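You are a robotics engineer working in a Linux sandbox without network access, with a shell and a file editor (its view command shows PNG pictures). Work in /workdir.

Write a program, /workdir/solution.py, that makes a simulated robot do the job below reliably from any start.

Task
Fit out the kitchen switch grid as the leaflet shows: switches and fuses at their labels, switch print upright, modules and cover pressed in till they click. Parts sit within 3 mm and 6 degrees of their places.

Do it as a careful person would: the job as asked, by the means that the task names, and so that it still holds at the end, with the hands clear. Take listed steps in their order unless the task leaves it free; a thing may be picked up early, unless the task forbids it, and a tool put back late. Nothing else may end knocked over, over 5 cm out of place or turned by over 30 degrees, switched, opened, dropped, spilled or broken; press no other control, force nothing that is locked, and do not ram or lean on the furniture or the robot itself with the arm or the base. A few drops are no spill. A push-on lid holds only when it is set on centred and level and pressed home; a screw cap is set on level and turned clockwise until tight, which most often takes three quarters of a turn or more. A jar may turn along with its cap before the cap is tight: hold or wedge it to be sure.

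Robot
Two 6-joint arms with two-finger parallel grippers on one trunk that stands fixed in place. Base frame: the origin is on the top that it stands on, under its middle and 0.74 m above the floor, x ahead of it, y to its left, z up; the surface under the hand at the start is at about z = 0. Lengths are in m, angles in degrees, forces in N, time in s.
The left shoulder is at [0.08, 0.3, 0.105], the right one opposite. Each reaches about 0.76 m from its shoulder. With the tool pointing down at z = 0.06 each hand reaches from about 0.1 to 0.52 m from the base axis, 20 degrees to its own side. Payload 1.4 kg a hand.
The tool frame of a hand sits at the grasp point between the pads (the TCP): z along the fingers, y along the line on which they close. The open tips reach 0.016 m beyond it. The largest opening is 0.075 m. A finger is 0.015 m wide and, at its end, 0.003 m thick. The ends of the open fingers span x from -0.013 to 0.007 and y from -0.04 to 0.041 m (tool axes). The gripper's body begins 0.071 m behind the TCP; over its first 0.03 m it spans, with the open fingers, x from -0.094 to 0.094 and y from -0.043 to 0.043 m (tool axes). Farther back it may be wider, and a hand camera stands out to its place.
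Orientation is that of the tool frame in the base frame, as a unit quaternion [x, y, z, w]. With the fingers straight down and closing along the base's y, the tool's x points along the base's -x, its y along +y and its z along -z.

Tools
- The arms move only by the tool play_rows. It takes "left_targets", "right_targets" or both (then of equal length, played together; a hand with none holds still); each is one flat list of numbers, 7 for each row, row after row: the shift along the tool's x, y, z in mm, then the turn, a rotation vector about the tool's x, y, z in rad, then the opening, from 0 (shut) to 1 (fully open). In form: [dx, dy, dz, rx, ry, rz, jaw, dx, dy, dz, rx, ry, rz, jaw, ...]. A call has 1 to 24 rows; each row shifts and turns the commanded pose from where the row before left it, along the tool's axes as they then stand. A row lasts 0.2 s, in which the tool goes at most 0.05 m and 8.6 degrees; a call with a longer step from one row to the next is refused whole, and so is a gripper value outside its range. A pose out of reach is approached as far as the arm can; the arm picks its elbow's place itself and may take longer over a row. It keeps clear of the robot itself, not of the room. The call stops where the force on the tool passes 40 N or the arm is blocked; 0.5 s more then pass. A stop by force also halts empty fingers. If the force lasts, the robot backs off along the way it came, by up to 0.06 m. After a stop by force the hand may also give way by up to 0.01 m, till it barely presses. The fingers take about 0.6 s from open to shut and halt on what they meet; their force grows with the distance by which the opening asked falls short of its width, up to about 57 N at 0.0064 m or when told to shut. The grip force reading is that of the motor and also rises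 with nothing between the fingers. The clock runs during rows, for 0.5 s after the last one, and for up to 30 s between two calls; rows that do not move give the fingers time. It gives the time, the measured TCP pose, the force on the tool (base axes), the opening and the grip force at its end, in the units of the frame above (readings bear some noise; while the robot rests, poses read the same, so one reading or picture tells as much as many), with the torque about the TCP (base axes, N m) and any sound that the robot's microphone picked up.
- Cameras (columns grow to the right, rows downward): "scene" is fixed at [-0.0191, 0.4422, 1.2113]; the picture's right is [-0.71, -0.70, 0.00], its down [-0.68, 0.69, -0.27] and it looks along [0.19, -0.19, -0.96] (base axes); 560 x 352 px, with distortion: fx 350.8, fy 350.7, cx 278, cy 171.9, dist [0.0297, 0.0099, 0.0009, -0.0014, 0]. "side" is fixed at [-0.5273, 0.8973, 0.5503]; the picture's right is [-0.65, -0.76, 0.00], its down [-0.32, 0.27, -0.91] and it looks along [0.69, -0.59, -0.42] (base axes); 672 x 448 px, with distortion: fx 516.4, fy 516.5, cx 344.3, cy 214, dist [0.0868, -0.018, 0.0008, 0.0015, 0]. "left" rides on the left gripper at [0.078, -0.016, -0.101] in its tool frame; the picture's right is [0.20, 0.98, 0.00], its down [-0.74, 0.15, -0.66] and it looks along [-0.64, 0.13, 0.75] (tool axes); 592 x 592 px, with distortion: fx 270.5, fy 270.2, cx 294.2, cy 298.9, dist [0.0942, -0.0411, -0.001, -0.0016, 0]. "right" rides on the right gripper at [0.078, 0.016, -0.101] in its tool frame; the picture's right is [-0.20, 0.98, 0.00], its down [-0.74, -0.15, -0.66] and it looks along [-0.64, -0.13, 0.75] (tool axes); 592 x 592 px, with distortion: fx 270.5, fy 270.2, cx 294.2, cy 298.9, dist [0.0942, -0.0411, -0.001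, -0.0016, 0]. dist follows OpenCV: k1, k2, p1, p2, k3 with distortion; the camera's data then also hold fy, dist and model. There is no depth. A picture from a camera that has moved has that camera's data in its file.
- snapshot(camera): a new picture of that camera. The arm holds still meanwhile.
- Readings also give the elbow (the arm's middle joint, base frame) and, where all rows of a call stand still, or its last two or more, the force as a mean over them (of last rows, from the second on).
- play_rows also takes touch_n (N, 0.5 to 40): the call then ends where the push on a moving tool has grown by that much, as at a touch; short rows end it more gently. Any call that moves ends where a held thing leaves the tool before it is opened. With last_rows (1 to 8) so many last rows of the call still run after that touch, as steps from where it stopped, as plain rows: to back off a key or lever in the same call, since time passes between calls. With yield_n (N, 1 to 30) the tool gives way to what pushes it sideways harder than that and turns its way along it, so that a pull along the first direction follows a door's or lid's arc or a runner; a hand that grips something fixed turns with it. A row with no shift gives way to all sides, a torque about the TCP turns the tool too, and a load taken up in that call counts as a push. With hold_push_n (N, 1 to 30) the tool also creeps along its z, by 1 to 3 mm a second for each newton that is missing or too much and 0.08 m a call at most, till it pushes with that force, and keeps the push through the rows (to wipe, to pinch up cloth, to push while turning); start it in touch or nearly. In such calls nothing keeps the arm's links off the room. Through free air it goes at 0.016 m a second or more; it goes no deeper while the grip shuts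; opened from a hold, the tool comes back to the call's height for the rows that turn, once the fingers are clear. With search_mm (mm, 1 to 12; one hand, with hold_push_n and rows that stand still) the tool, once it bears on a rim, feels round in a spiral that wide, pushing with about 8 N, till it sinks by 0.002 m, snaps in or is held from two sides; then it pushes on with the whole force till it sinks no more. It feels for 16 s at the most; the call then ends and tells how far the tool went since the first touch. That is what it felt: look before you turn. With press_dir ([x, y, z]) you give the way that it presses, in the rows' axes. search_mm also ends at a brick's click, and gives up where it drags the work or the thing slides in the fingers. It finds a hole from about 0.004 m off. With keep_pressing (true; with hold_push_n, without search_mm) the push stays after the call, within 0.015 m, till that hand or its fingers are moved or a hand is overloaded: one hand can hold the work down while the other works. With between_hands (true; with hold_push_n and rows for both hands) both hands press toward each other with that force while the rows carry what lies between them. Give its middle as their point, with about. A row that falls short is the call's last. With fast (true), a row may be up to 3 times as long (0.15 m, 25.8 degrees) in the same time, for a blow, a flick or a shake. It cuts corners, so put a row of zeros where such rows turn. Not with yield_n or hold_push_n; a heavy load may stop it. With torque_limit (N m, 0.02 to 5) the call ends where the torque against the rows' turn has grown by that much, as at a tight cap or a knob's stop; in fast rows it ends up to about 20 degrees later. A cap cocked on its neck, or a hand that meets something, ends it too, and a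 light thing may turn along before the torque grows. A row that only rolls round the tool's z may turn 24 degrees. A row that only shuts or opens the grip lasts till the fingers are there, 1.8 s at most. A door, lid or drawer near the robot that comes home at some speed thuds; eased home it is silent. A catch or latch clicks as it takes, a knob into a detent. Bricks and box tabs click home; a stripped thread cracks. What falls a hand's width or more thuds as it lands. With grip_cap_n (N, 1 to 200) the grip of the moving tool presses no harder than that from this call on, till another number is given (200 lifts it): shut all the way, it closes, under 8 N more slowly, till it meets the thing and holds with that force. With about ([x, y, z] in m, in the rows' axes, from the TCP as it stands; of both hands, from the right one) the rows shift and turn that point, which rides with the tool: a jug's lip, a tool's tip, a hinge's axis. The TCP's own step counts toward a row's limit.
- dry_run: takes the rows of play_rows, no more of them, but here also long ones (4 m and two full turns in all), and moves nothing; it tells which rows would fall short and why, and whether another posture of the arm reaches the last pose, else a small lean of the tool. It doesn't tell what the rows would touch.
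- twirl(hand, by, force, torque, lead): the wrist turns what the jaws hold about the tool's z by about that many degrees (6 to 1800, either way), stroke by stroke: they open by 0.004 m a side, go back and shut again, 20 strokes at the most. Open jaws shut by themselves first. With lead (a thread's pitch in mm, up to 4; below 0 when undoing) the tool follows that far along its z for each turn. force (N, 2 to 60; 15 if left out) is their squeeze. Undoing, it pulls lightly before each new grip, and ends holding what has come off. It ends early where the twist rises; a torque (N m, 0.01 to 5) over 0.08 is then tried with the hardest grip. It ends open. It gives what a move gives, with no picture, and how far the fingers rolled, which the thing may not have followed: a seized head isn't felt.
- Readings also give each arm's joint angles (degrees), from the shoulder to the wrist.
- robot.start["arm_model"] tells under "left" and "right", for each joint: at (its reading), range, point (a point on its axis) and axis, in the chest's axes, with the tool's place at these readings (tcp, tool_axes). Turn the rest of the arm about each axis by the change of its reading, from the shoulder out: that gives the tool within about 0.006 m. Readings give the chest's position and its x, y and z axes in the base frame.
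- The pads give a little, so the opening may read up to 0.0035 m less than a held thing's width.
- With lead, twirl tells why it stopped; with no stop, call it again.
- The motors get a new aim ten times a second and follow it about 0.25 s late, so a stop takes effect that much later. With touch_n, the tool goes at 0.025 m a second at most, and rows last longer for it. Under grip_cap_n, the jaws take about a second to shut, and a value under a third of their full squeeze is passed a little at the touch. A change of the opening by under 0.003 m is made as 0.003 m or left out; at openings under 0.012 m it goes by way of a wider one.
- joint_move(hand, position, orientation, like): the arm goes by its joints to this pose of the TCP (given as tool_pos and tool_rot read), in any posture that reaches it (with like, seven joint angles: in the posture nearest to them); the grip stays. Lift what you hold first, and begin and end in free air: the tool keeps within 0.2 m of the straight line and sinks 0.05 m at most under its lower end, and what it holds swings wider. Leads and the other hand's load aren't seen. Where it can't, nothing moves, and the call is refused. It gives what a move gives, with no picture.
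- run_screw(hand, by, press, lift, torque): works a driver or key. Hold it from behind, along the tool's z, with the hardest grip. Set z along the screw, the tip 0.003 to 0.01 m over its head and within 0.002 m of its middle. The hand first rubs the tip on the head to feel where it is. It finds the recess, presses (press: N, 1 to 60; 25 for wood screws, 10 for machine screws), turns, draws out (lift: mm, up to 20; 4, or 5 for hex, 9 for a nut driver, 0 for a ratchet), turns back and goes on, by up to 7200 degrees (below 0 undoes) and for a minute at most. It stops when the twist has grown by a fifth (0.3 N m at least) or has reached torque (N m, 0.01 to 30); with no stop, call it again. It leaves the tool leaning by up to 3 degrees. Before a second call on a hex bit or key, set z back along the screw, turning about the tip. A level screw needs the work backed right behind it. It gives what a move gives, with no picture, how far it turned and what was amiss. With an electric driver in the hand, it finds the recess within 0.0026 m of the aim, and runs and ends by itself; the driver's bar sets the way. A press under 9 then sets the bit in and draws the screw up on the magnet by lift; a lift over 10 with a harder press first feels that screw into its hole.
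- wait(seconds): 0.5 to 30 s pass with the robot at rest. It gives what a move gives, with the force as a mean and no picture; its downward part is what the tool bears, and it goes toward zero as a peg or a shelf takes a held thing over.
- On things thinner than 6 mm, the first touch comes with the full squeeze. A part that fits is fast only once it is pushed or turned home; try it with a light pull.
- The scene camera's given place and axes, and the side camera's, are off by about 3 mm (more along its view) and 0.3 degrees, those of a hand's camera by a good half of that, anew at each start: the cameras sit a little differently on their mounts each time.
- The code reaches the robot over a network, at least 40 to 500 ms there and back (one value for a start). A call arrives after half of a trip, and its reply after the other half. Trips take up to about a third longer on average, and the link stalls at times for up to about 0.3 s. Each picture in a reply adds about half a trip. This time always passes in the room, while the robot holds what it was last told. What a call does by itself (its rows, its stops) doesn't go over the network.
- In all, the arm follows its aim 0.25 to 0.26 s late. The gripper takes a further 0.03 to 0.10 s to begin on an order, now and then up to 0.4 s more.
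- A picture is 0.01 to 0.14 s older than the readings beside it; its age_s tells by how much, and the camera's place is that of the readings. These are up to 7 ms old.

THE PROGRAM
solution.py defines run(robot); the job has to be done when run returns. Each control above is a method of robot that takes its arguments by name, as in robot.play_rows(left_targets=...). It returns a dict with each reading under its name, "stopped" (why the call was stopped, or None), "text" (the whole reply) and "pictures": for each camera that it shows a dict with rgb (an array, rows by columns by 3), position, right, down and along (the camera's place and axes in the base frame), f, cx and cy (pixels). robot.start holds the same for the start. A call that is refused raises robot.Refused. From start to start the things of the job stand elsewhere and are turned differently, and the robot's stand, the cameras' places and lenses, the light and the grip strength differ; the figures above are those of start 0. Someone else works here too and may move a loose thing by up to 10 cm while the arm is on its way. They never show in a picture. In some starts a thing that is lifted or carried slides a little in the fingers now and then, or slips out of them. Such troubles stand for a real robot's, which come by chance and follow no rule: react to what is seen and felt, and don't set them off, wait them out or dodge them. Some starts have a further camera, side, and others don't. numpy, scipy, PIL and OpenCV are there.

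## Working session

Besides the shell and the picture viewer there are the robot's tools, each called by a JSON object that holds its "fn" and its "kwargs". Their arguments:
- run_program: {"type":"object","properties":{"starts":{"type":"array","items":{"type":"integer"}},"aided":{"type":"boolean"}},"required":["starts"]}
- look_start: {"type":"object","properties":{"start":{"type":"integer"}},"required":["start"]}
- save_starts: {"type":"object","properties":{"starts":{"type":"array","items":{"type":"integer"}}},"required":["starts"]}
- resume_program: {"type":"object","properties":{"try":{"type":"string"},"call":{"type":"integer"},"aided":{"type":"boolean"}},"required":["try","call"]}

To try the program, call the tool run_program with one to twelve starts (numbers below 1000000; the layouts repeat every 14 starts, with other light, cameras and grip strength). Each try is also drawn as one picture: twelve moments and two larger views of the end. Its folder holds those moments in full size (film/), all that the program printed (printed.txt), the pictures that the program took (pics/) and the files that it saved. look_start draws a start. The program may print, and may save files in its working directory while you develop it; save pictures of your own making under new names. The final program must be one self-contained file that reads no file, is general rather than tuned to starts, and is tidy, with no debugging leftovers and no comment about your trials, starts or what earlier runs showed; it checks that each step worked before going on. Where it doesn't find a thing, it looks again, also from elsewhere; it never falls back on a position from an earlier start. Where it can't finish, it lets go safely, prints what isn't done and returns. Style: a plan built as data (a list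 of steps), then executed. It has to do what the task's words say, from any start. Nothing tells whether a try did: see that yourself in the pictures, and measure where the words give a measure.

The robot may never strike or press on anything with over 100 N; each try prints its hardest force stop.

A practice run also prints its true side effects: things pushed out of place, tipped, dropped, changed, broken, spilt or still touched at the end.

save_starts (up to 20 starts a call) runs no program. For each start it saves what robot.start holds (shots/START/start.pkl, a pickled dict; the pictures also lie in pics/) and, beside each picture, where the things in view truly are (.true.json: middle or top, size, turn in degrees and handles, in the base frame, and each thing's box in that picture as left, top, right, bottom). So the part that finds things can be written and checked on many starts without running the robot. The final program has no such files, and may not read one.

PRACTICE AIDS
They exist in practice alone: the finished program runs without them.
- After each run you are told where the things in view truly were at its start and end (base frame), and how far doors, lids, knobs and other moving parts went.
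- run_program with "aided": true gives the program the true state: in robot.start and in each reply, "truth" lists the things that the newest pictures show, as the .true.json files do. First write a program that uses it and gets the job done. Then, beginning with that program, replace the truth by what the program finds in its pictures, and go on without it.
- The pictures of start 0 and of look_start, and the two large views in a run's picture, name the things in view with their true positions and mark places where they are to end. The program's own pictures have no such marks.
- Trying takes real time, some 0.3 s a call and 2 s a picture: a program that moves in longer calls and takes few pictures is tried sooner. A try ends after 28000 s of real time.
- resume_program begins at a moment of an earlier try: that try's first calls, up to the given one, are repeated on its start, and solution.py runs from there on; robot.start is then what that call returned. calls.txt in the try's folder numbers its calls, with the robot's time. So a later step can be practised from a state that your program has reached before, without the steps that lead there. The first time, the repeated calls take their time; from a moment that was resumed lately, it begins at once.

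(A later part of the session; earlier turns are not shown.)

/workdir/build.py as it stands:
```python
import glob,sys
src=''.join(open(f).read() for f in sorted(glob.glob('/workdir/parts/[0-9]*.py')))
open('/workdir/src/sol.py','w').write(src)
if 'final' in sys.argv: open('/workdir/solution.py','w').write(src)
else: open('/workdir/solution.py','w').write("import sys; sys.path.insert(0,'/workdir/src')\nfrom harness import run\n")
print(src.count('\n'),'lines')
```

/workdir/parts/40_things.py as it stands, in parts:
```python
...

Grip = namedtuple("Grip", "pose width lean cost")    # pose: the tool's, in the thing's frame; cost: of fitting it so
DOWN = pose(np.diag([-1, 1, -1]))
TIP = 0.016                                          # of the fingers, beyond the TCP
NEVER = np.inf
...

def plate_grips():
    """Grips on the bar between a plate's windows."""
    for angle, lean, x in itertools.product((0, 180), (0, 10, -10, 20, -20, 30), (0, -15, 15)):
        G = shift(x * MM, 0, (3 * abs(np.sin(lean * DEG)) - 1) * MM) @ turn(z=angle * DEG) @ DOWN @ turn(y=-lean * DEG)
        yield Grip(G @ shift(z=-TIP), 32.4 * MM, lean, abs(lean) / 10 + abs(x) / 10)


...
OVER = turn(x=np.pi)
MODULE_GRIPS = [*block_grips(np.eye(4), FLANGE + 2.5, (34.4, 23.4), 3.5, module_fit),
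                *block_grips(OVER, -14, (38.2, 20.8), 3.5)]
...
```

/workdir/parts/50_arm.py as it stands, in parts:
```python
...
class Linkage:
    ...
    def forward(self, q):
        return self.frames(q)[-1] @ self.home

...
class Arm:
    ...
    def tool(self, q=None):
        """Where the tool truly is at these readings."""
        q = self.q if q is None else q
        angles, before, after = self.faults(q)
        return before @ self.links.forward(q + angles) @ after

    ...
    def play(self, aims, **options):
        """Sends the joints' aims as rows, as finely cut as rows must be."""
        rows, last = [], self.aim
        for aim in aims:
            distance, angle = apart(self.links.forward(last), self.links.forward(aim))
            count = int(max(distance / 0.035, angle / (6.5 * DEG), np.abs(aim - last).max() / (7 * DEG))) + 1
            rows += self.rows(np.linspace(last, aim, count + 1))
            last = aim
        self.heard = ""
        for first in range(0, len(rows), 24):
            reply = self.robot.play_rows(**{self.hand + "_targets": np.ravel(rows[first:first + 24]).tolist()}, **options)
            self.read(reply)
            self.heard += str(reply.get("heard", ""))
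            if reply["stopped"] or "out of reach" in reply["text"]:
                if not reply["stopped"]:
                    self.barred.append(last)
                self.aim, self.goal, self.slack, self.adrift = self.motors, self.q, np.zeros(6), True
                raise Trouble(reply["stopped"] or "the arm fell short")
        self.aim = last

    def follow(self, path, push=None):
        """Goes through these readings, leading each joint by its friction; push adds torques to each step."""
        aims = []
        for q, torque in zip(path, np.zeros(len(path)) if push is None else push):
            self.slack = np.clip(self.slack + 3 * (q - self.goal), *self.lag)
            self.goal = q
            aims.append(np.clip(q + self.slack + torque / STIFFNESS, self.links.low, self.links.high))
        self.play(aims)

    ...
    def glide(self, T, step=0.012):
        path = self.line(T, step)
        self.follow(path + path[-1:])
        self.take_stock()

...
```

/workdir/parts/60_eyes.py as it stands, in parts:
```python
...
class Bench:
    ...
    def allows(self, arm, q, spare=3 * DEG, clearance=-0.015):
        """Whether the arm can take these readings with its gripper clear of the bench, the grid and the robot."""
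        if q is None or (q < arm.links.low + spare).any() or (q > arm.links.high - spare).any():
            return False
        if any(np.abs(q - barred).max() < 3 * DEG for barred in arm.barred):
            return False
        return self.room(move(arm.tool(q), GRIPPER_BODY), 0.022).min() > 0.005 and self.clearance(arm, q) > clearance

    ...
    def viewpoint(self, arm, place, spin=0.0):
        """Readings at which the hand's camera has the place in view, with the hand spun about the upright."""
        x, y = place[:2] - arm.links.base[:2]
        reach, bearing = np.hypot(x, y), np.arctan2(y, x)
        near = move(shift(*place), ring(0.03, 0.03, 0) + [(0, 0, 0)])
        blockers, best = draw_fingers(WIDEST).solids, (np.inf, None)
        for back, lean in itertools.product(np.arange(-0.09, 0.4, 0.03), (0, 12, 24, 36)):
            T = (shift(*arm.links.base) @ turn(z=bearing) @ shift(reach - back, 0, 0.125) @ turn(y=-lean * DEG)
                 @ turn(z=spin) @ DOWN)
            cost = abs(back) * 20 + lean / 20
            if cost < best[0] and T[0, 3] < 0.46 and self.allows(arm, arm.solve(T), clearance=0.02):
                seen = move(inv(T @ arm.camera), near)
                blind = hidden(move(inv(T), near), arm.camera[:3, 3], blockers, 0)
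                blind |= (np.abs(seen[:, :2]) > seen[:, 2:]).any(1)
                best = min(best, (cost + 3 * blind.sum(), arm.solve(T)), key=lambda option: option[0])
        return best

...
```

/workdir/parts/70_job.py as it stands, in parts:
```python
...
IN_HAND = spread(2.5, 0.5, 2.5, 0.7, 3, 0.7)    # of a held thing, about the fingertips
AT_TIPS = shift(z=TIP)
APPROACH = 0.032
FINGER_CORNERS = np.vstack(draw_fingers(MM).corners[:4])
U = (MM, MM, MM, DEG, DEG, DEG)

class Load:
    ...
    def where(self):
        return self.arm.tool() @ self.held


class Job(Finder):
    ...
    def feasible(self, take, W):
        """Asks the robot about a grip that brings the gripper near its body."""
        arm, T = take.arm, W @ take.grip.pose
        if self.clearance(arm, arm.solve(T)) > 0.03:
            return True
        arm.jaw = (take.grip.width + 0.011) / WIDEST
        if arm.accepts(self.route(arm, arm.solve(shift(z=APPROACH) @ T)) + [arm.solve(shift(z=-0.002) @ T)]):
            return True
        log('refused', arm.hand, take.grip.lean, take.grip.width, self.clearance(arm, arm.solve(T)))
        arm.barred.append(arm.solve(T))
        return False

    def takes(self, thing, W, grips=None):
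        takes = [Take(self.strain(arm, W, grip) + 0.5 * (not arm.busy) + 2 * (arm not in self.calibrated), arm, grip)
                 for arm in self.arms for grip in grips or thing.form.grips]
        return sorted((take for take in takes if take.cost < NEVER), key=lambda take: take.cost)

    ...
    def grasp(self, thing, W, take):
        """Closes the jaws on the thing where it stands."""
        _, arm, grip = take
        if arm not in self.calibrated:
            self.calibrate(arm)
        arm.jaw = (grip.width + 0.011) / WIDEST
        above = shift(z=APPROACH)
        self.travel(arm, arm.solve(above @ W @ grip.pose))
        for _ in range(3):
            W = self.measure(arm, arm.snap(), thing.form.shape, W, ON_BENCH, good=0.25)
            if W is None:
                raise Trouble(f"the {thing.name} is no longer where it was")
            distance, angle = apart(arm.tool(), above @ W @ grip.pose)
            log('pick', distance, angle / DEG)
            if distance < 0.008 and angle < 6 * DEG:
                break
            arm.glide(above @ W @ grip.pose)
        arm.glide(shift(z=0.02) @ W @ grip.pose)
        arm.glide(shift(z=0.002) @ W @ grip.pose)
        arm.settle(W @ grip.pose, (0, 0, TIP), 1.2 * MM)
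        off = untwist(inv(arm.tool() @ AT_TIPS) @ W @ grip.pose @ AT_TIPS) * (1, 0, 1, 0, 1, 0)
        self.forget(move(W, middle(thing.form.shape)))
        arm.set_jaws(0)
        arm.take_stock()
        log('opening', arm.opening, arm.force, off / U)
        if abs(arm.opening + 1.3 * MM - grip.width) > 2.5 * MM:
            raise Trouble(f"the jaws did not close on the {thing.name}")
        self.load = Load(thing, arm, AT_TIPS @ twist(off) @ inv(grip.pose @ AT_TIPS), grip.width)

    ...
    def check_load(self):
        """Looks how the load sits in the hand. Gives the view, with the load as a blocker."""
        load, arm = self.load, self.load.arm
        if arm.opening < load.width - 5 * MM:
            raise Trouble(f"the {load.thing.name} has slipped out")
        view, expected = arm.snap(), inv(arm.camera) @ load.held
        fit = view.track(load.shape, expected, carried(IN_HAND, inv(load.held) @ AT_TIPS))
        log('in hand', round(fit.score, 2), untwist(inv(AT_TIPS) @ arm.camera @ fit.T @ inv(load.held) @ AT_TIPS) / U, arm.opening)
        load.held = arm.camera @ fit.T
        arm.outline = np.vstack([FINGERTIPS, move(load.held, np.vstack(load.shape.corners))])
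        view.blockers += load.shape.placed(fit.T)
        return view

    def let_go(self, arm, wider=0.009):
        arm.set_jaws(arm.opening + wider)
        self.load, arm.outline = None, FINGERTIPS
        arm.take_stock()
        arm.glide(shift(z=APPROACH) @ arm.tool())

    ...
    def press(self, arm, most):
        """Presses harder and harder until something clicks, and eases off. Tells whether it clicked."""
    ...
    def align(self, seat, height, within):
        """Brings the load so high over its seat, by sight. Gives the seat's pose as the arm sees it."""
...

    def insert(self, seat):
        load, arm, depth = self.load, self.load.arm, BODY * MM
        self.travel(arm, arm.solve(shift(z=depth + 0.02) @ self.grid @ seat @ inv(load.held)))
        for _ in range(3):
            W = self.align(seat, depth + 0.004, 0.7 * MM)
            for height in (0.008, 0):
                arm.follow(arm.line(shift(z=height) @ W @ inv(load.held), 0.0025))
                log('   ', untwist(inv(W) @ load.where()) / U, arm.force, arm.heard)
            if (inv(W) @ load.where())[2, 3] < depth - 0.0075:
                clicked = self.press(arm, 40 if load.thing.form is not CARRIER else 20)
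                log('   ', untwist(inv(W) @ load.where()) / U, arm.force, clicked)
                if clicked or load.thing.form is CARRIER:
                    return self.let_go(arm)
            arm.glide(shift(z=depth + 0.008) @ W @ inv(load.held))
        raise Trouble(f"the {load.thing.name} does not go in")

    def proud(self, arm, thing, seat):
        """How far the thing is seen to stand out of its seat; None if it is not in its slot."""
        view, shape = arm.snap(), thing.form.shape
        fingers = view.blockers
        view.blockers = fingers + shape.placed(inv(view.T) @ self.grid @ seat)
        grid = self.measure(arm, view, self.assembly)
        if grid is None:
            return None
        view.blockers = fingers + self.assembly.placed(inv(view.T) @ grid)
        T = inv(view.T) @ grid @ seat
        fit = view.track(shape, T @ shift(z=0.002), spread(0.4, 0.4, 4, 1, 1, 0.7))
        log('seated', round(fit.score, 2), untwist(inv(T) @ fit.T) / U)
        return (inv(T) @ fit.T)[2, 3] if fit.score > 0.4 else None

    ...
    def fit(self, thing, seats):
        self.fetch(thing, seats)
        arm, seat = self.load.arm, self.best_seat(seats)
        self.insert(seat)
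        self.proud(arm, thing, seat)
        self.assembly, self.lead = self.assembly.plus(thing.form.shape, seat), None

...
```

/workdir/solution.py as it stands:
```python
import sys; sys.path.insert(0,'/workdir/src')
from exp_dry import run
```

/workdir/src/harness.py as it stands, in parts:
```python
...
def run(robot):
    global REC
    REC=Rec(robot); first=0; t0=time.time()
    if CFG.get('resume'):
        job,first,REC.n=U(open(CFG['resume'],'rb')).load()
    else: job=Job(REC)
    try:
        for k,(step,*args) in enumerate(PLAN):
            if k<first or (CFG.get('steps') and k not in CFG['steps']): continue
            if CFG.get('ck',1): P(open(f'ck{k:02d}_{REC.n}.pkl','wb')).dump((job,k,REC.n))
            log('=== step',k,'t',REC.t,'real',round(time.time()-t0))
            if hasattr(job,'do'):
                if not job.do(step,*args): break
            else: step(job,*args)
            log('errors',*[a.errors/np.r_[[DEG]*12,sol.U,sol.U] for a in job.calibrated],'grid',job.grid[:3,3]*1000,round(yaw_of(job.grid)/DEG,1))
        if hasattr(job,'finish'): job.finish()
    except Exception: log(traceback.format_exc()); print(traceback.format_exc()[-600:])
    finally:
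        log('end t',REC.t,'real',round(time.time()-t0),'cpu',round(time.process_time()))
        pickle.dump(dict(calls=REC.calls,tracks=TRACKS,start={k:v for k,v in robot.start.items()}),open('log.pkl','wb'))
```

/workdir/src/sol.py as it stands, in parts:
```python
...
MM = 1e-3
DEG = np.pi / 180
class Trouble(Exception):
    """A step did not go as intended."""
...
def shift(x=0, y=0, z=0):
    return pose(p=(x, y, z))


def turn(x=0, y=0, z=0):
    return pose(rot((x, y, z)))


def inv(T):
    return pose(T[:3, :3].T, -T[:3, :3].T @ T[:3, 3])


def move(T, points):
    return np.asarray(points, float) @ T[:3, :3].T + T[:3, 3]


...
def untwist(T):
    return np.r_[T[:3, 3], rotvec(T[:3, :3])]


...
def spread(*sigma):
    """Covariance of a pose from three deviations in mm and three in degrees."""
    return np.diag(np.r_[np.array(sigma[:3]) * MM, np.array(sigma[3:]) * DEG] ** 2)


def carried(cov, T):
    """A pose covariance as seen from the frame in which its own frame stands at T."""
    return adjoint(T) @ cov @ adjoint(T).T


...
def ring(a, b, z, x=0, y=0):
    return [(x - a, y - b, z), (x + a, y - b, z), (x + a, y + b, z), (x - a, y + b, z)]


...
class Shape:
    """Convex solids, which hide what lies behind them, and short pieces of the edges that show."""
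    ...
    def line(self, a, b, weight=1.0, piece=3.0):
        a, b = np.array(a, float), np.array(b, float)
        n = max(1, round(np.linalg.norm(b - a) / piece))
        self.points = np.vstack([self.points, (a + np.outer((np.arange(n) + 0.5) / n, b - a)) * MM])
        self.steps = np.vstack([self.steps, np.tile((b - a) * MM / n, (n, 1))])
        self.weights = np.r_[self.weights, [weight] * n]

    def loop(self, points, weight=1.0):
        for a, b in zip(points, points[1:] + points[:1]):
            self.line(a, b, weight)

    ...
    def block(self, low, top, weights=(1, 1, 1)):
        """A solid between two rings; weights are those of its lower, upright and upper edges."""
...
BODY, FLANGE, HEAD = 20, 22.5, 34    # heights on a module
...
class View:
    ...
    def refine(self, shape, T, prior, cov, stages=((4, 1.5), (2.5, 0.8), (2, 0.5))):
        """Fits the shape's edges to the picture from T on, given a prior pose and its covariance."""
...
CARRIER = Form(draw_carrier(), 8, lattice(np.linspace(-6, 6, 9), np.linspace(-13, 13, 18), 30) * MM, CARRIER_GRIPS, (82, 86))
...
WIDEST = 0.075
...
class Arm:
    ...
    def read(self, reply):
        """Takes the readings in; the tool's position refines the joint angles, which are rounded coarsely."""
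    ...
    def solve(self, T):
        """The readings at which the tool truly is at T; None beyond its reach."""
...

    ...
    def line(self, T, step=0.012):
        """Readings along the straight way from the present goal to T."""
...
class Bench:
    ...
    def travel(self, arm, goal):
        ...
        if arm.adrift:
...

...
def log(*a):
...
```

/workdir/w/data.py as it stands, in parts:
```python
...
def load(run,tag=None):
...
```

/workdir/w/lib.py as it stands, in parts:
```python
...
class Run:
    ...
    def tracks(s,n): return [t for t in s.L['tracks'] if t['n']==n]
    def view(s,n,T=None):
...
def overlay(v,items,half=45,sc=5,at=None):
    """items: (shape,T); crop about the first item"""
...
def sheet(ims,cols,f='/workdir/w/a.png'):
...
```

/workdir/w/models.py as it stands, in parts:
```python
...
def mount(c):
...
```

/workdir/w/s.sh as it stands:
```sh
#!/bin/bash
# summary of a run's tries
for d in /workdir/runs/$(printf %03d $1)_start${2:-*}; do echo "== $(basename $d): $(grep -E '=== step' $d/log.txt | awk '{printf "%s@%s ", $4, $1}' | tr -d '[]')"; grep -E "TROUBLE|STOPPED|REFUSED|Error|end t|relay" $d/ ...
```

```bash
cd /workdir && cat > w/ed.py <<'E'
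def sub(f,a,b):
    f='/workdir/parts/'+f; s=open(f).read(); assert s.count(a)==1,(f,s.count(a),a); open(f,'w').write(s.replace(a,b))
def cut(f,a,b,new):
    f='/workdir/parts/'+f; s=open(f).read(); assert s.count(a)==1,(f,s.count(a),a); i=s.index(a); j=s.index(b,i+1) if b else len(s); open(f,'w').write(s[:i]+new+s[j:])
E
cd w && python - <<'E'
from ed import *
f='40_things.py'
cut(f,'Grip = namedtuple','DOWN = ','''# pose: the tool's, in the thing's frame; cost: of fitting the thing so; askew: by how much the jaws must turn it.
Grip = namedtuple("Grip", "pose width lean cost askew", defaults=(0,))
''')
sub(f,'''def plate_grips():''','''def loose_grips(tips):
    """Grips at a slant and off the middle, for a thing in a tight spot."""
    for angle, askew, lean, x in itertools.product((0, 90, 180, 270), (0, 20, -20, 40, -40), (0, -10, -20, -30, -40), (0, -7)):
        tip = shift(x * MM, 0, -(tips + 6 * abs(np.sin(lean * DEG))) * MM)
        G = turn(z=(angle + askew) * DEG) @ DOWN @ tip @ turn(y=-lean * DEG) @ shift(z=-TIP)
        yield Grip(G, 42 * MM, lean, NEVER, abs(askew) + 1)


def plate_grips():''')
sub(f,'''FLANGE + 2.5, (34.4, 23.4), 3.5, module_fit),''','''FLANGE + 3, (34.4, 23.4), 3.5, module_fit), *loose_grips(FLANGE + 3),''')
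f='60_eyes.py'
cut(f,'        for back, lean in itertools.product(np.arange(-0.09','                seen = move(inv(T @ arm.camera)','''        options = itertools.product(np.arange(-0.09, 0.4, 0.03), (0, 0.04, -0.04, 0.08, -0.08), (0, 12, 24, 36))
        for cost, back, aside, lean in sorted((20 * abs(b) + 30 * abs(a) + l / 20, b, a, l) for b, a, l in options):
            T = (shift(*arm.links.base) @ turn(z=bearing) @ shift(reach - back, aside, 0.125) @ turn(y=-lean * DEG)
                 @ turn(z=spin) @ DOWN)
            if cost < best[0] and T[0, 3] < 0.46 and self.allows(arm, arm.solve(T), clearance=0.015):
''')
f='70_job.py'
sub(f,'''        arm.barred.append(arm.solve(T))
''','')
sub(f,"        arm.jaw = (take.grip.width + 0.011) / WIDEST\n","        arm.jaw = (take.grip.width + GAPE) / WIDEST\n")
sub(f,"arm.jaw = (grip.width + 0.011) / WIDEST","arm.jaw = (grip.width + GAPE) / WIDEST")
sub(f,"APPROACH = 0.032\n","APPROACH = 0.032\nGAPE = 0.009                                    # by which the open jaws are wider than the thing\n")
sub(f,"+ 2 * (arm not in self.calibrated), arm, grip)","+ 2 * (arm not in self.calibrated)\n                      + 3 * (grip.askew > 0) + grip.askew / 20, arm, grip)")
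sub(f,'''        if abs(arm.opening + 1.3 * MM - grip.width) > 2.5 * MM:
''','''        width = arm.opening + 1.3 * MM
        if not (20 * MM < width if grip.askew else abs(width - grip.width) < 2.5 * MM):
''')
sub(f,"inv(grip.pose @ AT_TIPS), grip.width)","inv(grip.pose @ AT_TIPS), width)\n        self.load.doubt = spread(4, 4, 0, 0, 0, 0.6 * grip.askew) * (grip.askew > 0)")
sub(f,"carried(IN_HAND, inv(load.held) @ AT_TIPS))","carried(IN_HAND, inv(load.held) @ AT_TIPS) + load.doubt)")
sub(f,"        load.held = arm.camera @ fit.T\n","        load.held, load.doubt = arm.camera @ fit.T, 0\n")
E
cd .. && python build.py
```

```text
1531 lines
```

{"fn": "run_program", "kwargs": {"starts": [0,4]}}

```text
start 0: the program ran to its end; ended at 1268 s after 825 calls; force stops 0; side effects: sg fuse0 is still touched; picture: runs/015_start0/film.png
truly, at the start (base frame, m): thirteen amp fuse carrier middle [0.137, -0.158, 0.023], turned 155.0 degrees; three amp fuse carrier middle [0.12, -0.086, 0.023], turned 155.0 degrees; three amp fuse carrier middle [0.179, -0.178, 0.023], turned 155.0 degrees; thirteen amp fuse carrier middle [0.204, -0.125, 0.023], turned 155.0 degrees; five amp fuse carrier middle [0.162, -0.106, 0.023], turned 155.0 degrees; thirteen amp fuse carrier middle [0.096, -0.139, 0.023], turned 155.0 degrees; locking frame middle [0.435, 0.607, 0.018], turned -96.0 degrees; oven switch module middle [0.404, 0.425, 0.019], turned -103.0 degrees; hob switch module middle [0.126, 0.485, 0.019], turned -70.0 degrees; hood switch module middle [0.313, 0.568, 0.019], turned -93.0 degrees; microwave switch module middle [0.239, 0.651, 0.019], turned -51.0 degrees; fridge switch module middle [0.109, 0.542, 0.019], turned -113.0 degrees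; washer switch module middle [0.317, 0.462, 0.019], turned -87.0 degrees; fuse module middle [0.119, 0.2, 0.017], turned -62.0 degrees; fuse module middle [0.156, 0.06, 0.017], turned -78.0 degrees; fuse module middle [0.09, 0.076, 0.017], turned -81.0 degrees
truly, at the end (base frame, m): thirteen amp fuse carrier middle [0.437, 0.389, 0.276], turned -165.0 degrees; three amp fuse carrier middle [0.231, 0.339, 0.053], turned 90.0 degrees; three amp fuse carrier middle [0.231, 0.313, 0.053], turned -90.0 degrees; thirteen amp fuse carrier middle [0.205, -0.123, 0.023], turned 155.0 degrees; five amp fuse carrier middle [0.163, -0.103, 0.023], turned 155.0 degrees; thirteen amp fuse carrier middle [0.231, 0.365, 0.053], turned -90.0 degrees; locking frame middle [0.435, 0.607, 0.018], turned -96.0 degrees; oven switch module middle [0.299, 0.365, 0.044], turned -90.0 degrees; hob switch module middle [0.299, 0.339, 0.044], turned -90.0 degrees; hood switch module middle [0.299, 0.313, 0.044], turned -90.0 degrees; microwave switch module middle [0.299, 0.287, 0.043], turned -90.0 degrees; fridge switch module middle [0.299, 0.261, 0.044], turned -90.0 degrees; washer switch module middle [0.299, 0.235, 0.044], turned -90.0 degrees; fuse module middle [0.231, 0.235, 0.041], turned 90.0 degrees; fuse module middle [0.231, 0.339, 0.041], turned 90.0 degrees; fuse module middle [0.231, 0.261, 0.041], turned -90.0 degrees

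start 4: the program ran to its end; ended at 1412 s after 1192 calls; force stops 0; side effects: sg fuse4 is still touched; picture: runs/015_start4/film.png
truly, at the start (base frame, m): thirteen amp fuse carrier middle [0.185, -0.646, 0.023], turned -147.0 degrees; three amp fuse carrier middle [0.114, -0.622, 0.023], turned -147.0 degrees; three amp fuse carrier middle [0.223, -0.621, 0.023], turned -147.0 degrees; thirteen amp fuse carrier middle [0.192, -0.572, 0.023], turned -147.0 degrees; five amp fuse carrier middle [0.153, -0.597, 0.023], turned -147.0 degrees; thirteen amp fuse carrier middle [0.146, -0.671, 0.023], turned -147.0 degrees; locking frame middle [0.407, 0.097, 0.018], turned -92.0 degrees; oven switch module middle [0.279, 0.056, 0.019], turned -93.0 degrees; hob switch module middle [0.12, -0.055, 0.019], turned -124.0 degrees; hood switch module middle [0.275, 0.124, 0.019], turned -89.0 degrees; microwave switch module middle [0.194, 0.115, 0.019], turned -74.0 degrees; fridge switch module middle [0.216, 0.0, 0.019], turned -72.0 degrees; washer switch module middle [0.407, -0.089, 0.019], turned -118.0 degrees; fuse module middle [0.143, -0.353, 0.017], turned -79.0 degrees; fuse module middle [0.107, -0.436, 0.017], turned -63.0 degrees; fuse module middle [0.085, -0.496, 0.017], turned -118.0 degrees
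truly, at the end (base frame, m): thirteen amp fuse carrier middle [0.231, -0.207, 0.067], turned 90.0 degrees; three amp fuse carrier middle [0.231, -0.161, 0.053], turned 90.0 degrees; three amp fuse carrier middle [0.231, -0.187, 0.054], turned 90.0 degrees; thirteen amp fuse carrier middle [0.191, -0.571, 0.023], turned -147.0 degrees; five amp fuse carrier middle [0.439, -0.389, 0.277], turned -17.0 degrees; thirteen amp fuse carrier middle [0.231, -0.135, 0.053], turned 92.0 degrees; locking frame middle [0.407, 0.097, 0.018], turned -92.0 degrees; oven switch module middle [0.299, -0.135, 0.044], turned -90.0 degrees; hob switch module middle [0.299, -0.161, 0.044], turned -90.0 degrees; hood switch module middle [0.299, -0.187, 0.044], turned -90.0 degrees; microwave switch module middle [0.299, -0.213, 0.044], turned -90.0 degrees; fridge switch module middle [0.299, -0.239, 0.044], turned -90.0 degrees; washer switch module middle [0.299, -0.265, 0.044], turned -90.0 degrees; fuse module middle [0.231, -0.265, 0.041], turned -90.0 degrees; fuse module middle [0.231, -0.239, 0.041], turned 90.0 degrees; fuse module middle [0.231, -0.213, 0.041], turned 90.0 degrees
```

```bash
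cd /workdir; w/s.sh 15
```

```text
== 015_start0: 0@0 1@16 2@45 3@74 4@98 5@126 6@154 7@185 8@219 9@258 10@288 11@313 12@371 13@442 14@541 15@600 16@657 
[323] relay 3.5096 left -30 [0.16 0.02 0.  ] -45.0
[391] relay 4.7341 left -20 [0.24 0.06 0.  ] 45.0
[498] TROUBLE the fuse carrier does not go in
[553] relay 2.0649 left 0 [0.32 0.1  0.  ] 0.0
[714] TROUBLE the fuse carrier does not go in
[752] TROUBLE the fuse carrier does not go in
[803] TROUBLE the fuse carrier does not go in
[824] TROUBLE the fuse carrier does not go in
[825] end t 1267.5 real 1136 cpu 93
== 015_start4: 0@0 1@16 2@56 3@85 4@113 5@137 6@161 7@194 8@230 9@260 10@291 11@330 12@368 13@471 14@521 15@557 16@598 17@658 
[408] relay 6.4119 right -20 [ 0.4  -0.23  0.  ] 90.0
[794] TROUBLE the fuse carrier does not go in
[918] TROUBLE the fuse carrier does not go in
[1036] TROUBLE the fuse carrier does not go in
[1191] TROUBLE the fuse carrier does not go in
[1192] end t 1412.3 real 1294 cpu 93
```

```bash
cd /workdir; awk '/=== step 13 /,/=== step 15 /' runs/015_start0/log.txt | grep -E "step|  \[|press|TROUBLE|seated|miss" | cut -c1-110 | awk '/miss/{m=$0;next} {if(m)print m; m=""; print}' | head -50
```

```text
[442] === step 13 t 734.8 real 665
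[474] miss [-0.65 -0.33  0.1  -0.06  0.24 -0.12]
[475]     [ 0.3  -1.48 16.36 -0.32 -0.21 -0.39] [-0.4  1.2 10.1] 
[476]     [ 0.89 -1.21 15.35 -0.72 -0.58 -0.6 ] [-1.   0.1 17. ] 
[483] miss [ 0.31 -0.26 -0.94  0.2   0.47  0.17]
[484]     [-0.26 -0.7  17.02 -0.92 -0.24 -0.14] [ 0.1  1.  11.7] 
[485]     [-0.26 -0.71 16.66 -1.19 -0.56 -0.33] [-1.2  0.3 19.6] 
[495] miss [ 0.25 -0.46 -0.26 -0.15 -0.1   0.27]
[496]     [-0.2   0.01 16.93  0.04  0.05 -0.75] [ 0.4 -0.6 12.6] 
[497]     [-0.16 -0.14 15.76 -0.16 -0.03 -1.15] [ 0.  -0.8 20.4] 
[498] TROUBLE the fuse carrier does not go in
[510] miss [ 0.05 -0.39  0.26 -0.19  0.06 -0.06]
[511]     [-0.19  0.49 16.88 -0.08 -0.01 -0.15] [ 0.6  0.2 14. ] 
[512]     [-0.75  0.46 15.49  0.05  0.02 -0.33] [-0.7  1.2 21. ] 
[521] miss [ 0.06 -0.46  0.33  0.   -0.01 -0.12]
[522]     [-0.49  0.58 16.64 -0.05  0.14  0.12] [ 0.2  0.9 13.1] 
[523]     [-0.49  0.48 15.86 -0.53 -0.04  0.1 ] [-1.2  0.6 20.8] 
[532] miss [ 0.21 -0.55  0.2  -0.22 -0.05 -0.15]
[533]     [ 1.2  -0.73 15.35 -0.3  -0.2   0.1 ] [-0.4  0.3 11.5] 
[534]     [ 1.65  1.06 -3.35  0.94  0.11  0.2 ] [ 1.8 -0.5  4.2] 
[535]     press 10 [231.04 360.77  77.14] [ 0.2  0.3 13.3] 
[536]     press 15 [230.64 360.88  76.76] [-1.   0.1 16.5] 
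[537]     press 20 [230.3  360.71  75.85] [ 0.5 -0.1 21.3] 
[538]     [ 1.95  1.26 -3.22  0.8   0.07  0.52] [-0.2 -0.2  2.9] False
[541] seated 0.59 [ 0.06  0.09 -1.03 -0.27 -0.17 -0.03]
[541] === step 14 t 864.4 real 787
[591] miss [ 0.55  0.08 -0.55  0.05 -0.35  0.21]
[592]     [-1.35 -0.53  7.98 -0.19  0.22 -0.19] [-0.2 -0.3  1.2] 
[593]     [-1.65 -0.37 -0.59  0.31  0.31 -0.2 ] [-0.1 -0.4  1.2] 
[594]     press 10 [231.33 339.05  75.56] [-0.5  0.2  9.9] 
[595]     press 15 [231.25 338.74  75.09] [-0.2 -0.8 13.5] 
[596]     press 20 [230.91 338.76  73.46] [ 0.2 -1.  19.2] 
[597]     [-2.49 -0.03 -2.82  0.28  0.51 -0.42] [-2.2 -0.2 -0.1] False
[600] seated 0.74 [-0.09  0.11 -0.98 -0.16 -0.46  0.07]
[600] === step 15 t 968.2 real 863
```

```bash
cd /workdir/w && awk '/=== step 13 /,/=== step 17 /' ../runs/015_start0/log.txt | grep -E "opening" | cut -c1-90; python - <<'E'
from lib import *
ims=[]
for st,ns in ((0,(474,510,591)),(4,None)):
    r=Run(15,st); N=len(CARRIER.shape.points)
    C=[t for t in r.L['tracks'] if t['npts']==N and 'hand' not in t]
    if ns is None: ns=[C[k]['n'] for k in (2,14,30)]
    for n in ns:
        t=[t for t in C if t['n']==n][0]; v=r.view(n); ims.append(overlay(v,[(CARRIER.shape,t['T'])],half=48,sc=4.5))
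sheet(ims,3)
E
```

```text
[457] opening 0.03 [ 0.   3.7 -0.3] [ 0.75  0.    1.2  -0.    0.16  0.  ]
[563] opening 0.0151 [ 0.5 -0.8  0.6] [-0.55 -0.   -1.38 -0.   -0.21  0.  ]
[581] opening 0.03 [ 0.1 -0.8  2.2] [ 0.05 -0.    1.06  0.   -0.27 -0.  ]
[610] opening 0.03 [0.1 2.  1.1] [-0.58 -0.   -0.43  0.   -0.08  0.  ]
[669] opening 0.03 [-0.1  0.6  1.5] [-0.27 -0.   -0.31  0.    0.02  0.  ]
```

View /workdir/w/a.png

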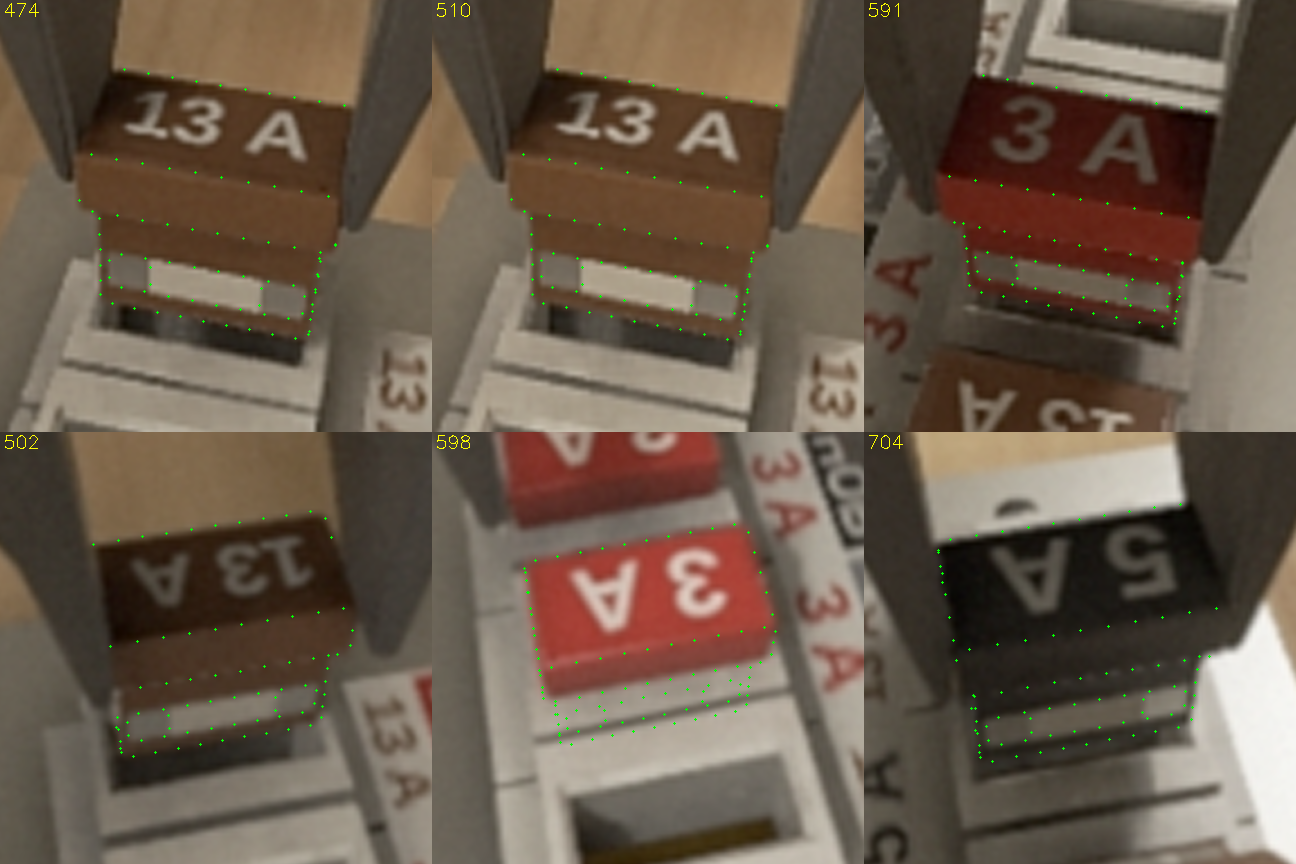

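```bash
cd /workdir/w && for s in 0 4; do awk '/=== step 13 /,0' ../runs/015_start$s/log.txt | grep -B4 -A1 "opening" | grep -E "in hand|measure part" | sed 's/np.float64//; s/  */ /g' | cut -c1-125; done; echo modules; awk '/=== step 5 /,/=== step 10 /' ../runs/015_start4/log.txt | grep -A1 "opening" | grep -E "in hand" | cut -c1-100; cat t26.py | head -40
```

```text
[446] measure part 446 0.48 [ 0.52 4.6 -2.01 0.42 0.45 -0.08] ('at', array([ 89.21, -136.83, 8.16]), (-26.4))
[449] measure part 449 0.44 [ 2.31 0.46 -1.96 0.21 -0.27 0.05] ('at', array([ 91.11, -137.45, 6.89]), (-26.3))
[459] in hand 0.6 [-0.92 0.33 1.43 -0.14 0.26 -0.27] 0.03
[557] measure part 557 0.59 [-1.14 -0.67 1.04 0.03 -0.35 -0.02] ('at', array([115.45, -87.54, 3.01]), (-26.2))
[565] in hand 0.6 [-0.45 0.39 -1.07 0.02 -0.65 0.08] 0.0151
[576] measure part 576 0.63 [-0.18 -0.01 -0.58 0.16 0.08 0.03] ('at', array([320.47, 103.54, -1.98]), (179.7))
[578] measure part 578 0.65 [-0.81 0.74 -0.8 -0.27 0.24 0.16] ('at', array([321.23, 102.84, -2.68]), (179.9))
[583] in hand 0.62 [-0.36 0.39 -0.51 -0.28 -1.13 0.03] 0.03
[603] measure part 603 0.45 [ 0.02 -0.19 -0.33 0.06 -0.26 0.05] ('at', array([ 174.14, -180.29, 4.01]), (-26.1))
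[605] measure part 605 0.43 [ 1.56 2.59 0. 0.17 -0.07 -0.36] ('at', array([ 176.36, -178.77, 4.05]), (-26.4))
[612] in hand 0.72 [-0.07 0.42 -0.29 -0.26 0.56 -0.19] 0.03
[663] measure part 663 0.43 [1.61 2.81 1.1 0.02 0.14 0.36] ('at', array([ 134.46, -157.76, 4.86]), (-25.8))
[665] measure part 665 0.42 [ 0.21 0. -0.33 0.08 -0.32 0.07] ('at', array([ 134.63, -157.83, 4.59]), (-25.8))
[671] in hand 0.71 [-0.35 0.47 -0.76 -0.33 0.44 0.12] 0.03
[479] measure part 479 0.36 [-2.02 3.79 0.24 0.01 -0.09 2.35] ('at', array([ 141.25, -655.9 , 14.44]), (-146.2))
[481] measure part 481 0.45 [-1.15 0.22 0.7 0.05 -0.09 -0.33] ('at', array([ 142.18, -655.45, 14.84]), (-146.5))
[489] in hand 0.48 [-1.41 0.54 0.17 -0.43 -0.66 0.25] 0.0298
[525] measure part 525 0.53 [ 0.03 0.05 -0.34 0.14 -0.05 -0.42] ('at', array([ 106.54, -611.68, 1.68]), (-147.0))
[528] measure part 528 0.37 [ 1.75 -1.43 0.41 0.02 0.08 -0.16] ('at', array([ 104.52, -611.46, 2.01]), (-147.1))
[535] in hand 0.66 [-0.02 -0.7 -1.51 0.3 0.23 0.19] 0.0301
[560] measure part 560 0.54 [-0.16 0.32 -0.41 -0.02 -0.25 0.22] ('at', array([ 215.86, -608.91, 3.22]), (-149.6))
[562] measure part 562 0.43 [ 2.29 -1.62 -0.01 -0.02 0.13 1.97] ('at', array([ 213.32, -608.7 , 3.24]), (-147.6))
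[571] in hand 0.63 [-0.09 -0.59 -0.46 0.19 0.71 -0.11] 0.0301
[603] measure part 603 0.51 [ 0.91 -1.35 0.56 0.21 0.22 0.82] ('at', array([ 176.01, -633.25, 3.22]), (-146.9))
[605] measure part 605 0.45 [0.61 0.09 0.51 0.28 0.14 0.18] ('at', array([ 175.57, -633.59, 3.59]), (-146.8))
[614] in hand 0.68 [-0.17 -0.64 0.68 0.6 0.01 0.12] 0.0302
[661] measure part 661 0.58 [-0.02 -0.08 -0.19 0.19 -0.14 -0.28] ('at', array([ 146.17, -586.01, 2.06]), (-147.7))
[663] measure part 663 0.49 [ 1.71 -1.77 0.81 0.26 0.09 0.76] ('at', array([ 143.93, -585.44, 2.73]), (-147.0))
[669] in hand 0.7 [ 0.03 -0.55 -0.58 -0.1 0.41 0.54] 0.0301
modules
[146] in hand 0.54 [-0.44 -0.01 -1.43  0.26 -0.95  0.07] 0.0331
[171] in hand 0.54 [ 0.18 -0.03  0.63 -0.23 -0.35  0.25] 0.0331
[205] in hand 0.59 [-0.77 -0.04  0.53  0.13 -0.52  0.04] 0.0331
[240] in hand 0.56 [-0.77 -0.01 -0.36  0.11 -0.53  0.07] 0.033
[271] in hand 0.55 [-0.88 -0.02  0.43  0.06 -0.61  0.08] 0.0331
from lib import *
import re
r=Run(10)
class R: start=r.L['start']
arm=Arm(R,'left'); mount=arm.camera_as_read@inv(twist(np.array([-.41,1.88,6.0,0,0,.05])*U))
def module(bx,by,bz,fx,fy,fz):
    s=Shape(); s.block(ring(bx,by,0),ring(bx,by,bz),(1,1,0)); s.block(ring(fx,fy,bz),ring(fx,fy,fz)); return s
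def holder(hx,hy,px,py,pz,lx,ly,**m):
    s=module(**m); fz=m['fz']
    s.block(ring(hx,hy,fz),ring(hx,hy,34),(.2,1,1)); s.solids.pop(); s.solid(ring(hx,hy,fz)+ring(hx,hy,31))
    for side in (-1,1):
        s.solid(ring((hx-lx)/2,hy,34,side*(hx+lx)/2)+ring((hx-px)/2,hy,pz,side*(hx+px)/2))
        s.solid(ring(hx,(hy-ly)/2,34,0,side*(hy+ly)/2)+ring(hx,(hy-py)/2,pz,0,side*(hy+py)/2))
    s.loop(ring(px,py,pz)); s.loop(ring(lx,ly,34),.5); return s
def switch(hx,hy,c,rx,ry,r0,r1,hz,**m):
    s=module(**m); fz=m['fz']
    s.block(ring(hx,hy,fz),ring(hx,hy,hz-c),(.2,1,.6)); s.block(ring(hx,hy,hz-c),ring(hx-c,hy-c,hz),(0,0,.6))
    s.block(ring(rx,ry,hz),ring(rx,ry,r0)[:2]+ring(rx,ry,r1)[2:],(.2,1,1)); return s
M=dict(bx=10.5,by=19,bz=20,fx=12.45,fy=23,fz=22.5)
ns=[int(m) for m in re.findall(r'\[(\d+)\] in hand',open(r.dir+'/log.txt').read())]
ims=[]
for draw,P,lo,hi in ((holder,dict(hx=11.9,hy=17.1,px=5.4,py=13.9,pz=32.5,lx=6.5,ly=15.1,**M),206,437),(switch,dict(hx=11.9,hy=17.1,c=1.3,rx=9.6,ry=14.2,r0=35.3,r1=38.5,hz=34,**M),0,206)):
    V=[]; sh=draw(**P); cov=spread(4,4,4,.7,3,.7)
    for n in [n for n in ns if lo<n<hi][::2]:
        v=r.view(n); v.blockers=draw_fingers(v.opening+.002).placed(inv(mount)); T=r.tracks(n)[0]['T']
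        f=v.refine(sh,T,T,cov); V.append([v,f.T])
    def total(P,keep=False):
        sh=draw(**P); s=[]
        for e in V:
            f=e[0].refine(sh,e[1],e[1],cov,((2,.6),(2,.5))); s.append(f.score*sh.weights[e[0].shown(sh,f.T)].sum()**0)
            if keep: e[1]=f.T
        return np.mean(s)
    print(total(P))
    for it in range(2):
        for k in P:
            if k=='fy': continue
            ds=np.array([-.5,-.25,0,.25,.5]); sc=[total({**P,k:max(P[k]+d,.01)}) for d in ds]; c=np.polyfit(ds,sc,2)
            P[k]=round(max(.01,P[k]+(np.clip(-c[1]/2/c[0],-.5,.5) if c[0]<0 else ds[np.argmax(sc)])),2); total(P,True)
        print({k:float(v) for k,v in P.items()},total(P))
    print(np.array([untwist(shift(z=-TIP)@mount@T@shift(z=.025)@DOWN)[:3]/MM for v,T in V]).T)
```

```bash
cd /workdir/w && cat > t34.py <<'E'
from lib import *
import re
def carrier(sy,sx,hx,hy,stem,top,fy,f0,f1,cap):
    s=Shape(); s.block(ring(sx,sy,0),ring(sx,sy,stem),(1,1,0)); s.block(ring(hx,hy,stem),ring(hx,hy,top))
    for x in (-sx,sx):
        s.loop([(x,-fy,f0),(x,fy,f0),(x,fy,f1),(x,-fy,f1)])
        for y in (-cap,cap): s.line((x,y,f0),(x,y,f1))
    return s
P={k:round(v*.97,2) for k,v in dict(sy=13.9,sx=4.9,hx=7.9,hy=15.5,stem=20.5,top=30,fy=12.7,f0=3.7,f1=10.2,cap=7.2).items()}
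V=[]; N=len(CARRIER.shape.points); cov=spread(5,5,5,1,3,1)
for st in (0,4):
    r=Run(15,st); txt=open(r.dir+'/log.txt').read(); txt=txt[txt.index('=== step 13'):]
    ns=[int(m) for m in re.findall(r'\[(\d+)\] in hand',txt)]; ns=ns[::max(1,len(ns)//14)]+[565]*(st==0)
    for n in ns:
        v=r.view(n); T=r.tracks(n)[0]['T'].copy(); T[:3,3]*=.97; V.append([v,T,st,'hand'])
    if st==0:
        for n in (576,578): v=r.view(n); T=r.tracks(n)[0]['T'].copy(); T[:3,3]*=.97; V.append([v,T,st,'bench'])
def total(P,keep=False):
    sh=carrier(**P); s=[]
    for e in V:
        f=e[0].refine(sh,e[1],e[1],cov,((2,.6),(2,.5))); s.append(f.score)
        if keep: e[1]=f.T
    return np.mean(s)
def report():
    for st in (0,4): print(st,'y in hand',np.median([(e[0].mount@e[1]@shift(z=.025))[1,3]/MM for e in V if e[2]==st and e[3]=='hand']))
    print('bench z',[(e[0].T@e[1])[2,3]/MM for e in V if e[3]=='bench'])
total(P,True); print(total(P,True)); report()
for it in range(2):
    for k in P:
        if k=='sy': continue
        ds=np.array([-.4,-.2,0,.2,.4]); sc=[total({**P,k:P[k]+d}) for d in ds]; c=np.polyfit(ds,sc,2)
        P[k]=round(P[k]+(np.clip(-c[1]/2/c[0],-.4,.4) if c[0]<0 else ds[np.argmax(sc)]),2); total(P,True)
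    print({k:float(v) for k,v in P.items()},total(P)); report()
E
python t34.py
```

```text
0.6432305192046675
0 y in hand -0.013825640741703206
4 y in hand -0.14619392014739852
bench z [np.float64(3.2322433818320895), np.float64(2.139351752194041)]
{'sy': 13.48, 'sx': 4.76, 'hx': 7.5, 'hy': 15.15, 'stem': 19.91, 'top': 29.04, 'fy': 12.38, 'f0': 3.48, 'f1': 9.85, 'cap': 7.06} 0.6530618088526267
0 y in hand 0.025007051627154876
4 y in hand -0.1647348603290108
bench z [np.float64(4.83051114298505), np.float64(2.136079084322118)]
{'sy': 13.48, 'sx': 4.81, 'hx': 7.56, 'hy': 15.23, 'stem': 19.86, 'top': 28.91, 'fy': 12.44, 'f0': 3.46, 'f1': 9.81, 'cap': 7.09} 0.6541867930247127
0 y in hand 0.04445921374372994
4 y in hand -0.24018110697765194
bench z [np.float64(3.935964599496605), np.float64(1.5981384737260573)]
```

```bash
cd /workdir && awk '/=== step 16 /,/=== step 17 /' runs/015_start4/log.txt | grep -E "step|  \[|press|TROUBLE|seated|miss|in hand" | cut -c1-110 | tail -19; cd w; python - <<'E'
from lib import *
r=Run(15,4); ims=[]; N=len(CARRIER.shape.points)
for t in [t for t in r.L['tracks'] if t['npts']==N and 630<t['n']<=658][-4:]:
    v=r.view(t['n']); ims.append(overlay(v,[(CARRIER.shape,t['T'])],half=55,sc=3))
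sheet(ims,4)
E
```

```text
[634] miss [ 0.4  -0.47 -0.14 -0.29  0.17  0.15]
[635]     [ 0.23 -0.15 13.64 -0.17 -0.35 -0.15] [-1.8  2.4  7.2] 
[636]     [ 0.25 -0.11 13.15 -0.39 -0.53 -0.26] [ 0.7  2.4 16.8] 
[638] in hand 0.54 [-0.52 -0.01  0.82 -0.02  0.05  0.07] 0.0301
[638] miss [ 1.48 -1.34  5.41 -0.59 -0.41 -0.11]
[640] in hand 0.56 [-0.17 -0.01  0.23 -0.18  0.18  0.05] 0.0301
[640] miss [0.73 0.59 0.03 0.61 0.16 0.22]
[644] in hand 0.55 [ 0.08  0.04 -0.11 -0.13 -0.05 -0.01] 0.0301
[644] miss [-0.3   0.82 -0.45  0.38 -0.05 -0.03]
[649] in hand 0.54 [-0.11 -0.05  0.16  0.18  0.04 -0.01] 0.0301
[649] miss [ 0.64 -0.54 -0.42 -0.14  0.29  0.05]
[650]     [ 0.23  0.55 12.55 -0.25 -0.34 -0.15] [1.1 1.9 6.4] 
[651]     [ 0.18  0.67 12.05 -0.58 -0.6  -0.15] [ 0.5  2.3 14.8] 
[652]     press 10 [ 220.88 -207.01   93.15] [-0.4  1.4 20.9] 
[653]     press 15 [ 219.59 -207.67   91.21] [-0.4  0.8 25.6] 
[654]     press 20 [ 219.39 -207.6    90.7 ] [-1.8  0.2 29.6] 
[655]     [-0.29  0.72 12.25 -0.91 -0.74 -0.18] [-0.2  1.7 12. ] False
[658] seated 0.47 [ 0.03 -0.15  1.65 -0.01 -0.68  0.24]
[658] === step 17 t 931.3 real 847
```

View /workdir/w/a.png

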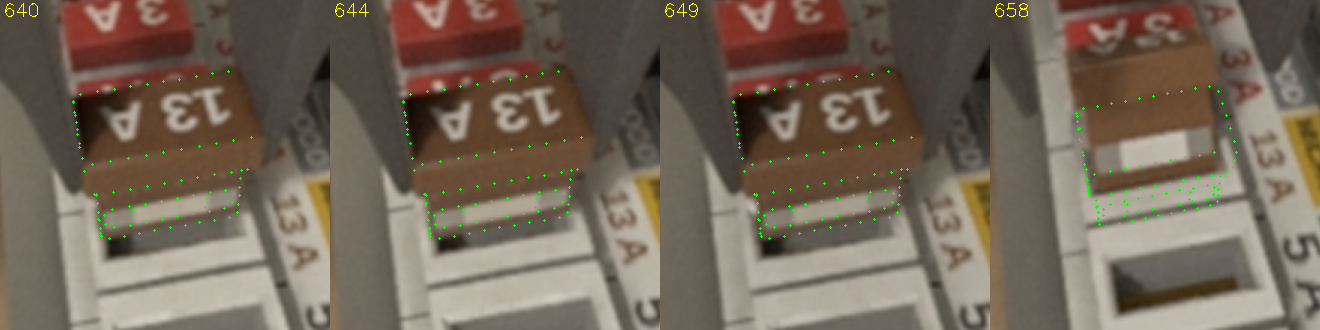

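```bash
cd /workdir/w && python - <<'E'
from ed import *
f='50_arm.py'
sub(f,'''                self.aim, self.goal, self.slack, self.adrift = self.motors, self.q, np.zeros(6), True
''','''                self.lose_aim()
''')
sub(f,'''    def follow(self, path''','''    def lose_aim(self):
        self.aim, self.goal, self.slack, self.adrift = self.motors, self.q, np.zeros(6), True

    def feel(self):
        """Has the robot feel round, pressing down, for the hole on whose rim the load stands."""
        down = -self.links.forward(self.aim)[2, :3]
        self.play([self.aim] * 2, hold_push_n=8, search_mm=3, press_dir=down.tolist())
        self.lose_aim()

    def follow(self, path''')
f='70_job.py'
cut(f,'    def insert(self, seat):','    def proud(','''    def lower(self, W, height):
        """Lowers the load to so high over its seat at W. Gives the height that it has got to."""
        load, arm = self.load, self.load.arm
        arm.follow(arm.line(shift(z=height) @ W @ inv(load.held), 0.0025))
        log('   ', untwist(inv(W) @ load.where()) / U, arm.force, arm.heard)
        return (inv(W) @ load.where())[2, 3]

    def insert(self, seat):
        load, arm, depth = self.load, self.load.arm, BODY * MM
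        clicks = load.thing.form is not CARRIER
        self.travel(arm, arm.solve(shift(z=depth + 0.02) @ self.grid @ seat @ inv(load.held)))
        for _ in range(3):
            W = self.align(seat, depth + 0.004, 0.7 * MM)
            if self.lower(W, 0.008) > 0.0135:
                arm.feel()
                log('felt', untwist(inv(W) @ load.where()) / U, arm.force, arm.heard)
            clicked = bool(arm.heard)
            if not clicked and (inv(W) @ load.where())[2, 3] < 0.0135:
                self.lower(W, 0)
                clicked = self.press(arm, 40 if clicks else 10)
                log('   ', untwist(inv(W) @ load.where()) / U, arm.force, clicked)
            if clicked or not clicks and (inv(W) @ load.where())[2, 3] < 0.004:
                return self.let_go(arm)
            arm.glide(shift(z=depth + 0.008 - (inv(W) @ load.where())[2, 3]) @ arm.tool())
        raise Trouble(f"the {load.thing.name} does not go in")

''')
E
cd .. && python build.py && echo '{"resume":"/workdir/runs/015_start0/ck13_442.pkl"}' > cfg.json && sed -i "s/pickle.dump(dict(calls=REC.calls,/pickle.dump(dict(n0=REC.n-len(REC.calls),calls=REC.calls,/" src/harness.py; sed -n '440,444p' runs/015_start0/calls.txt | cut -c1-100
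```

```text
1550 lines
440 733.2 s play_rows
441 734.8 s play_rows
442 735.0 s snapshot
443 740.8 s play_rows
444 741.1 s snapshot
```

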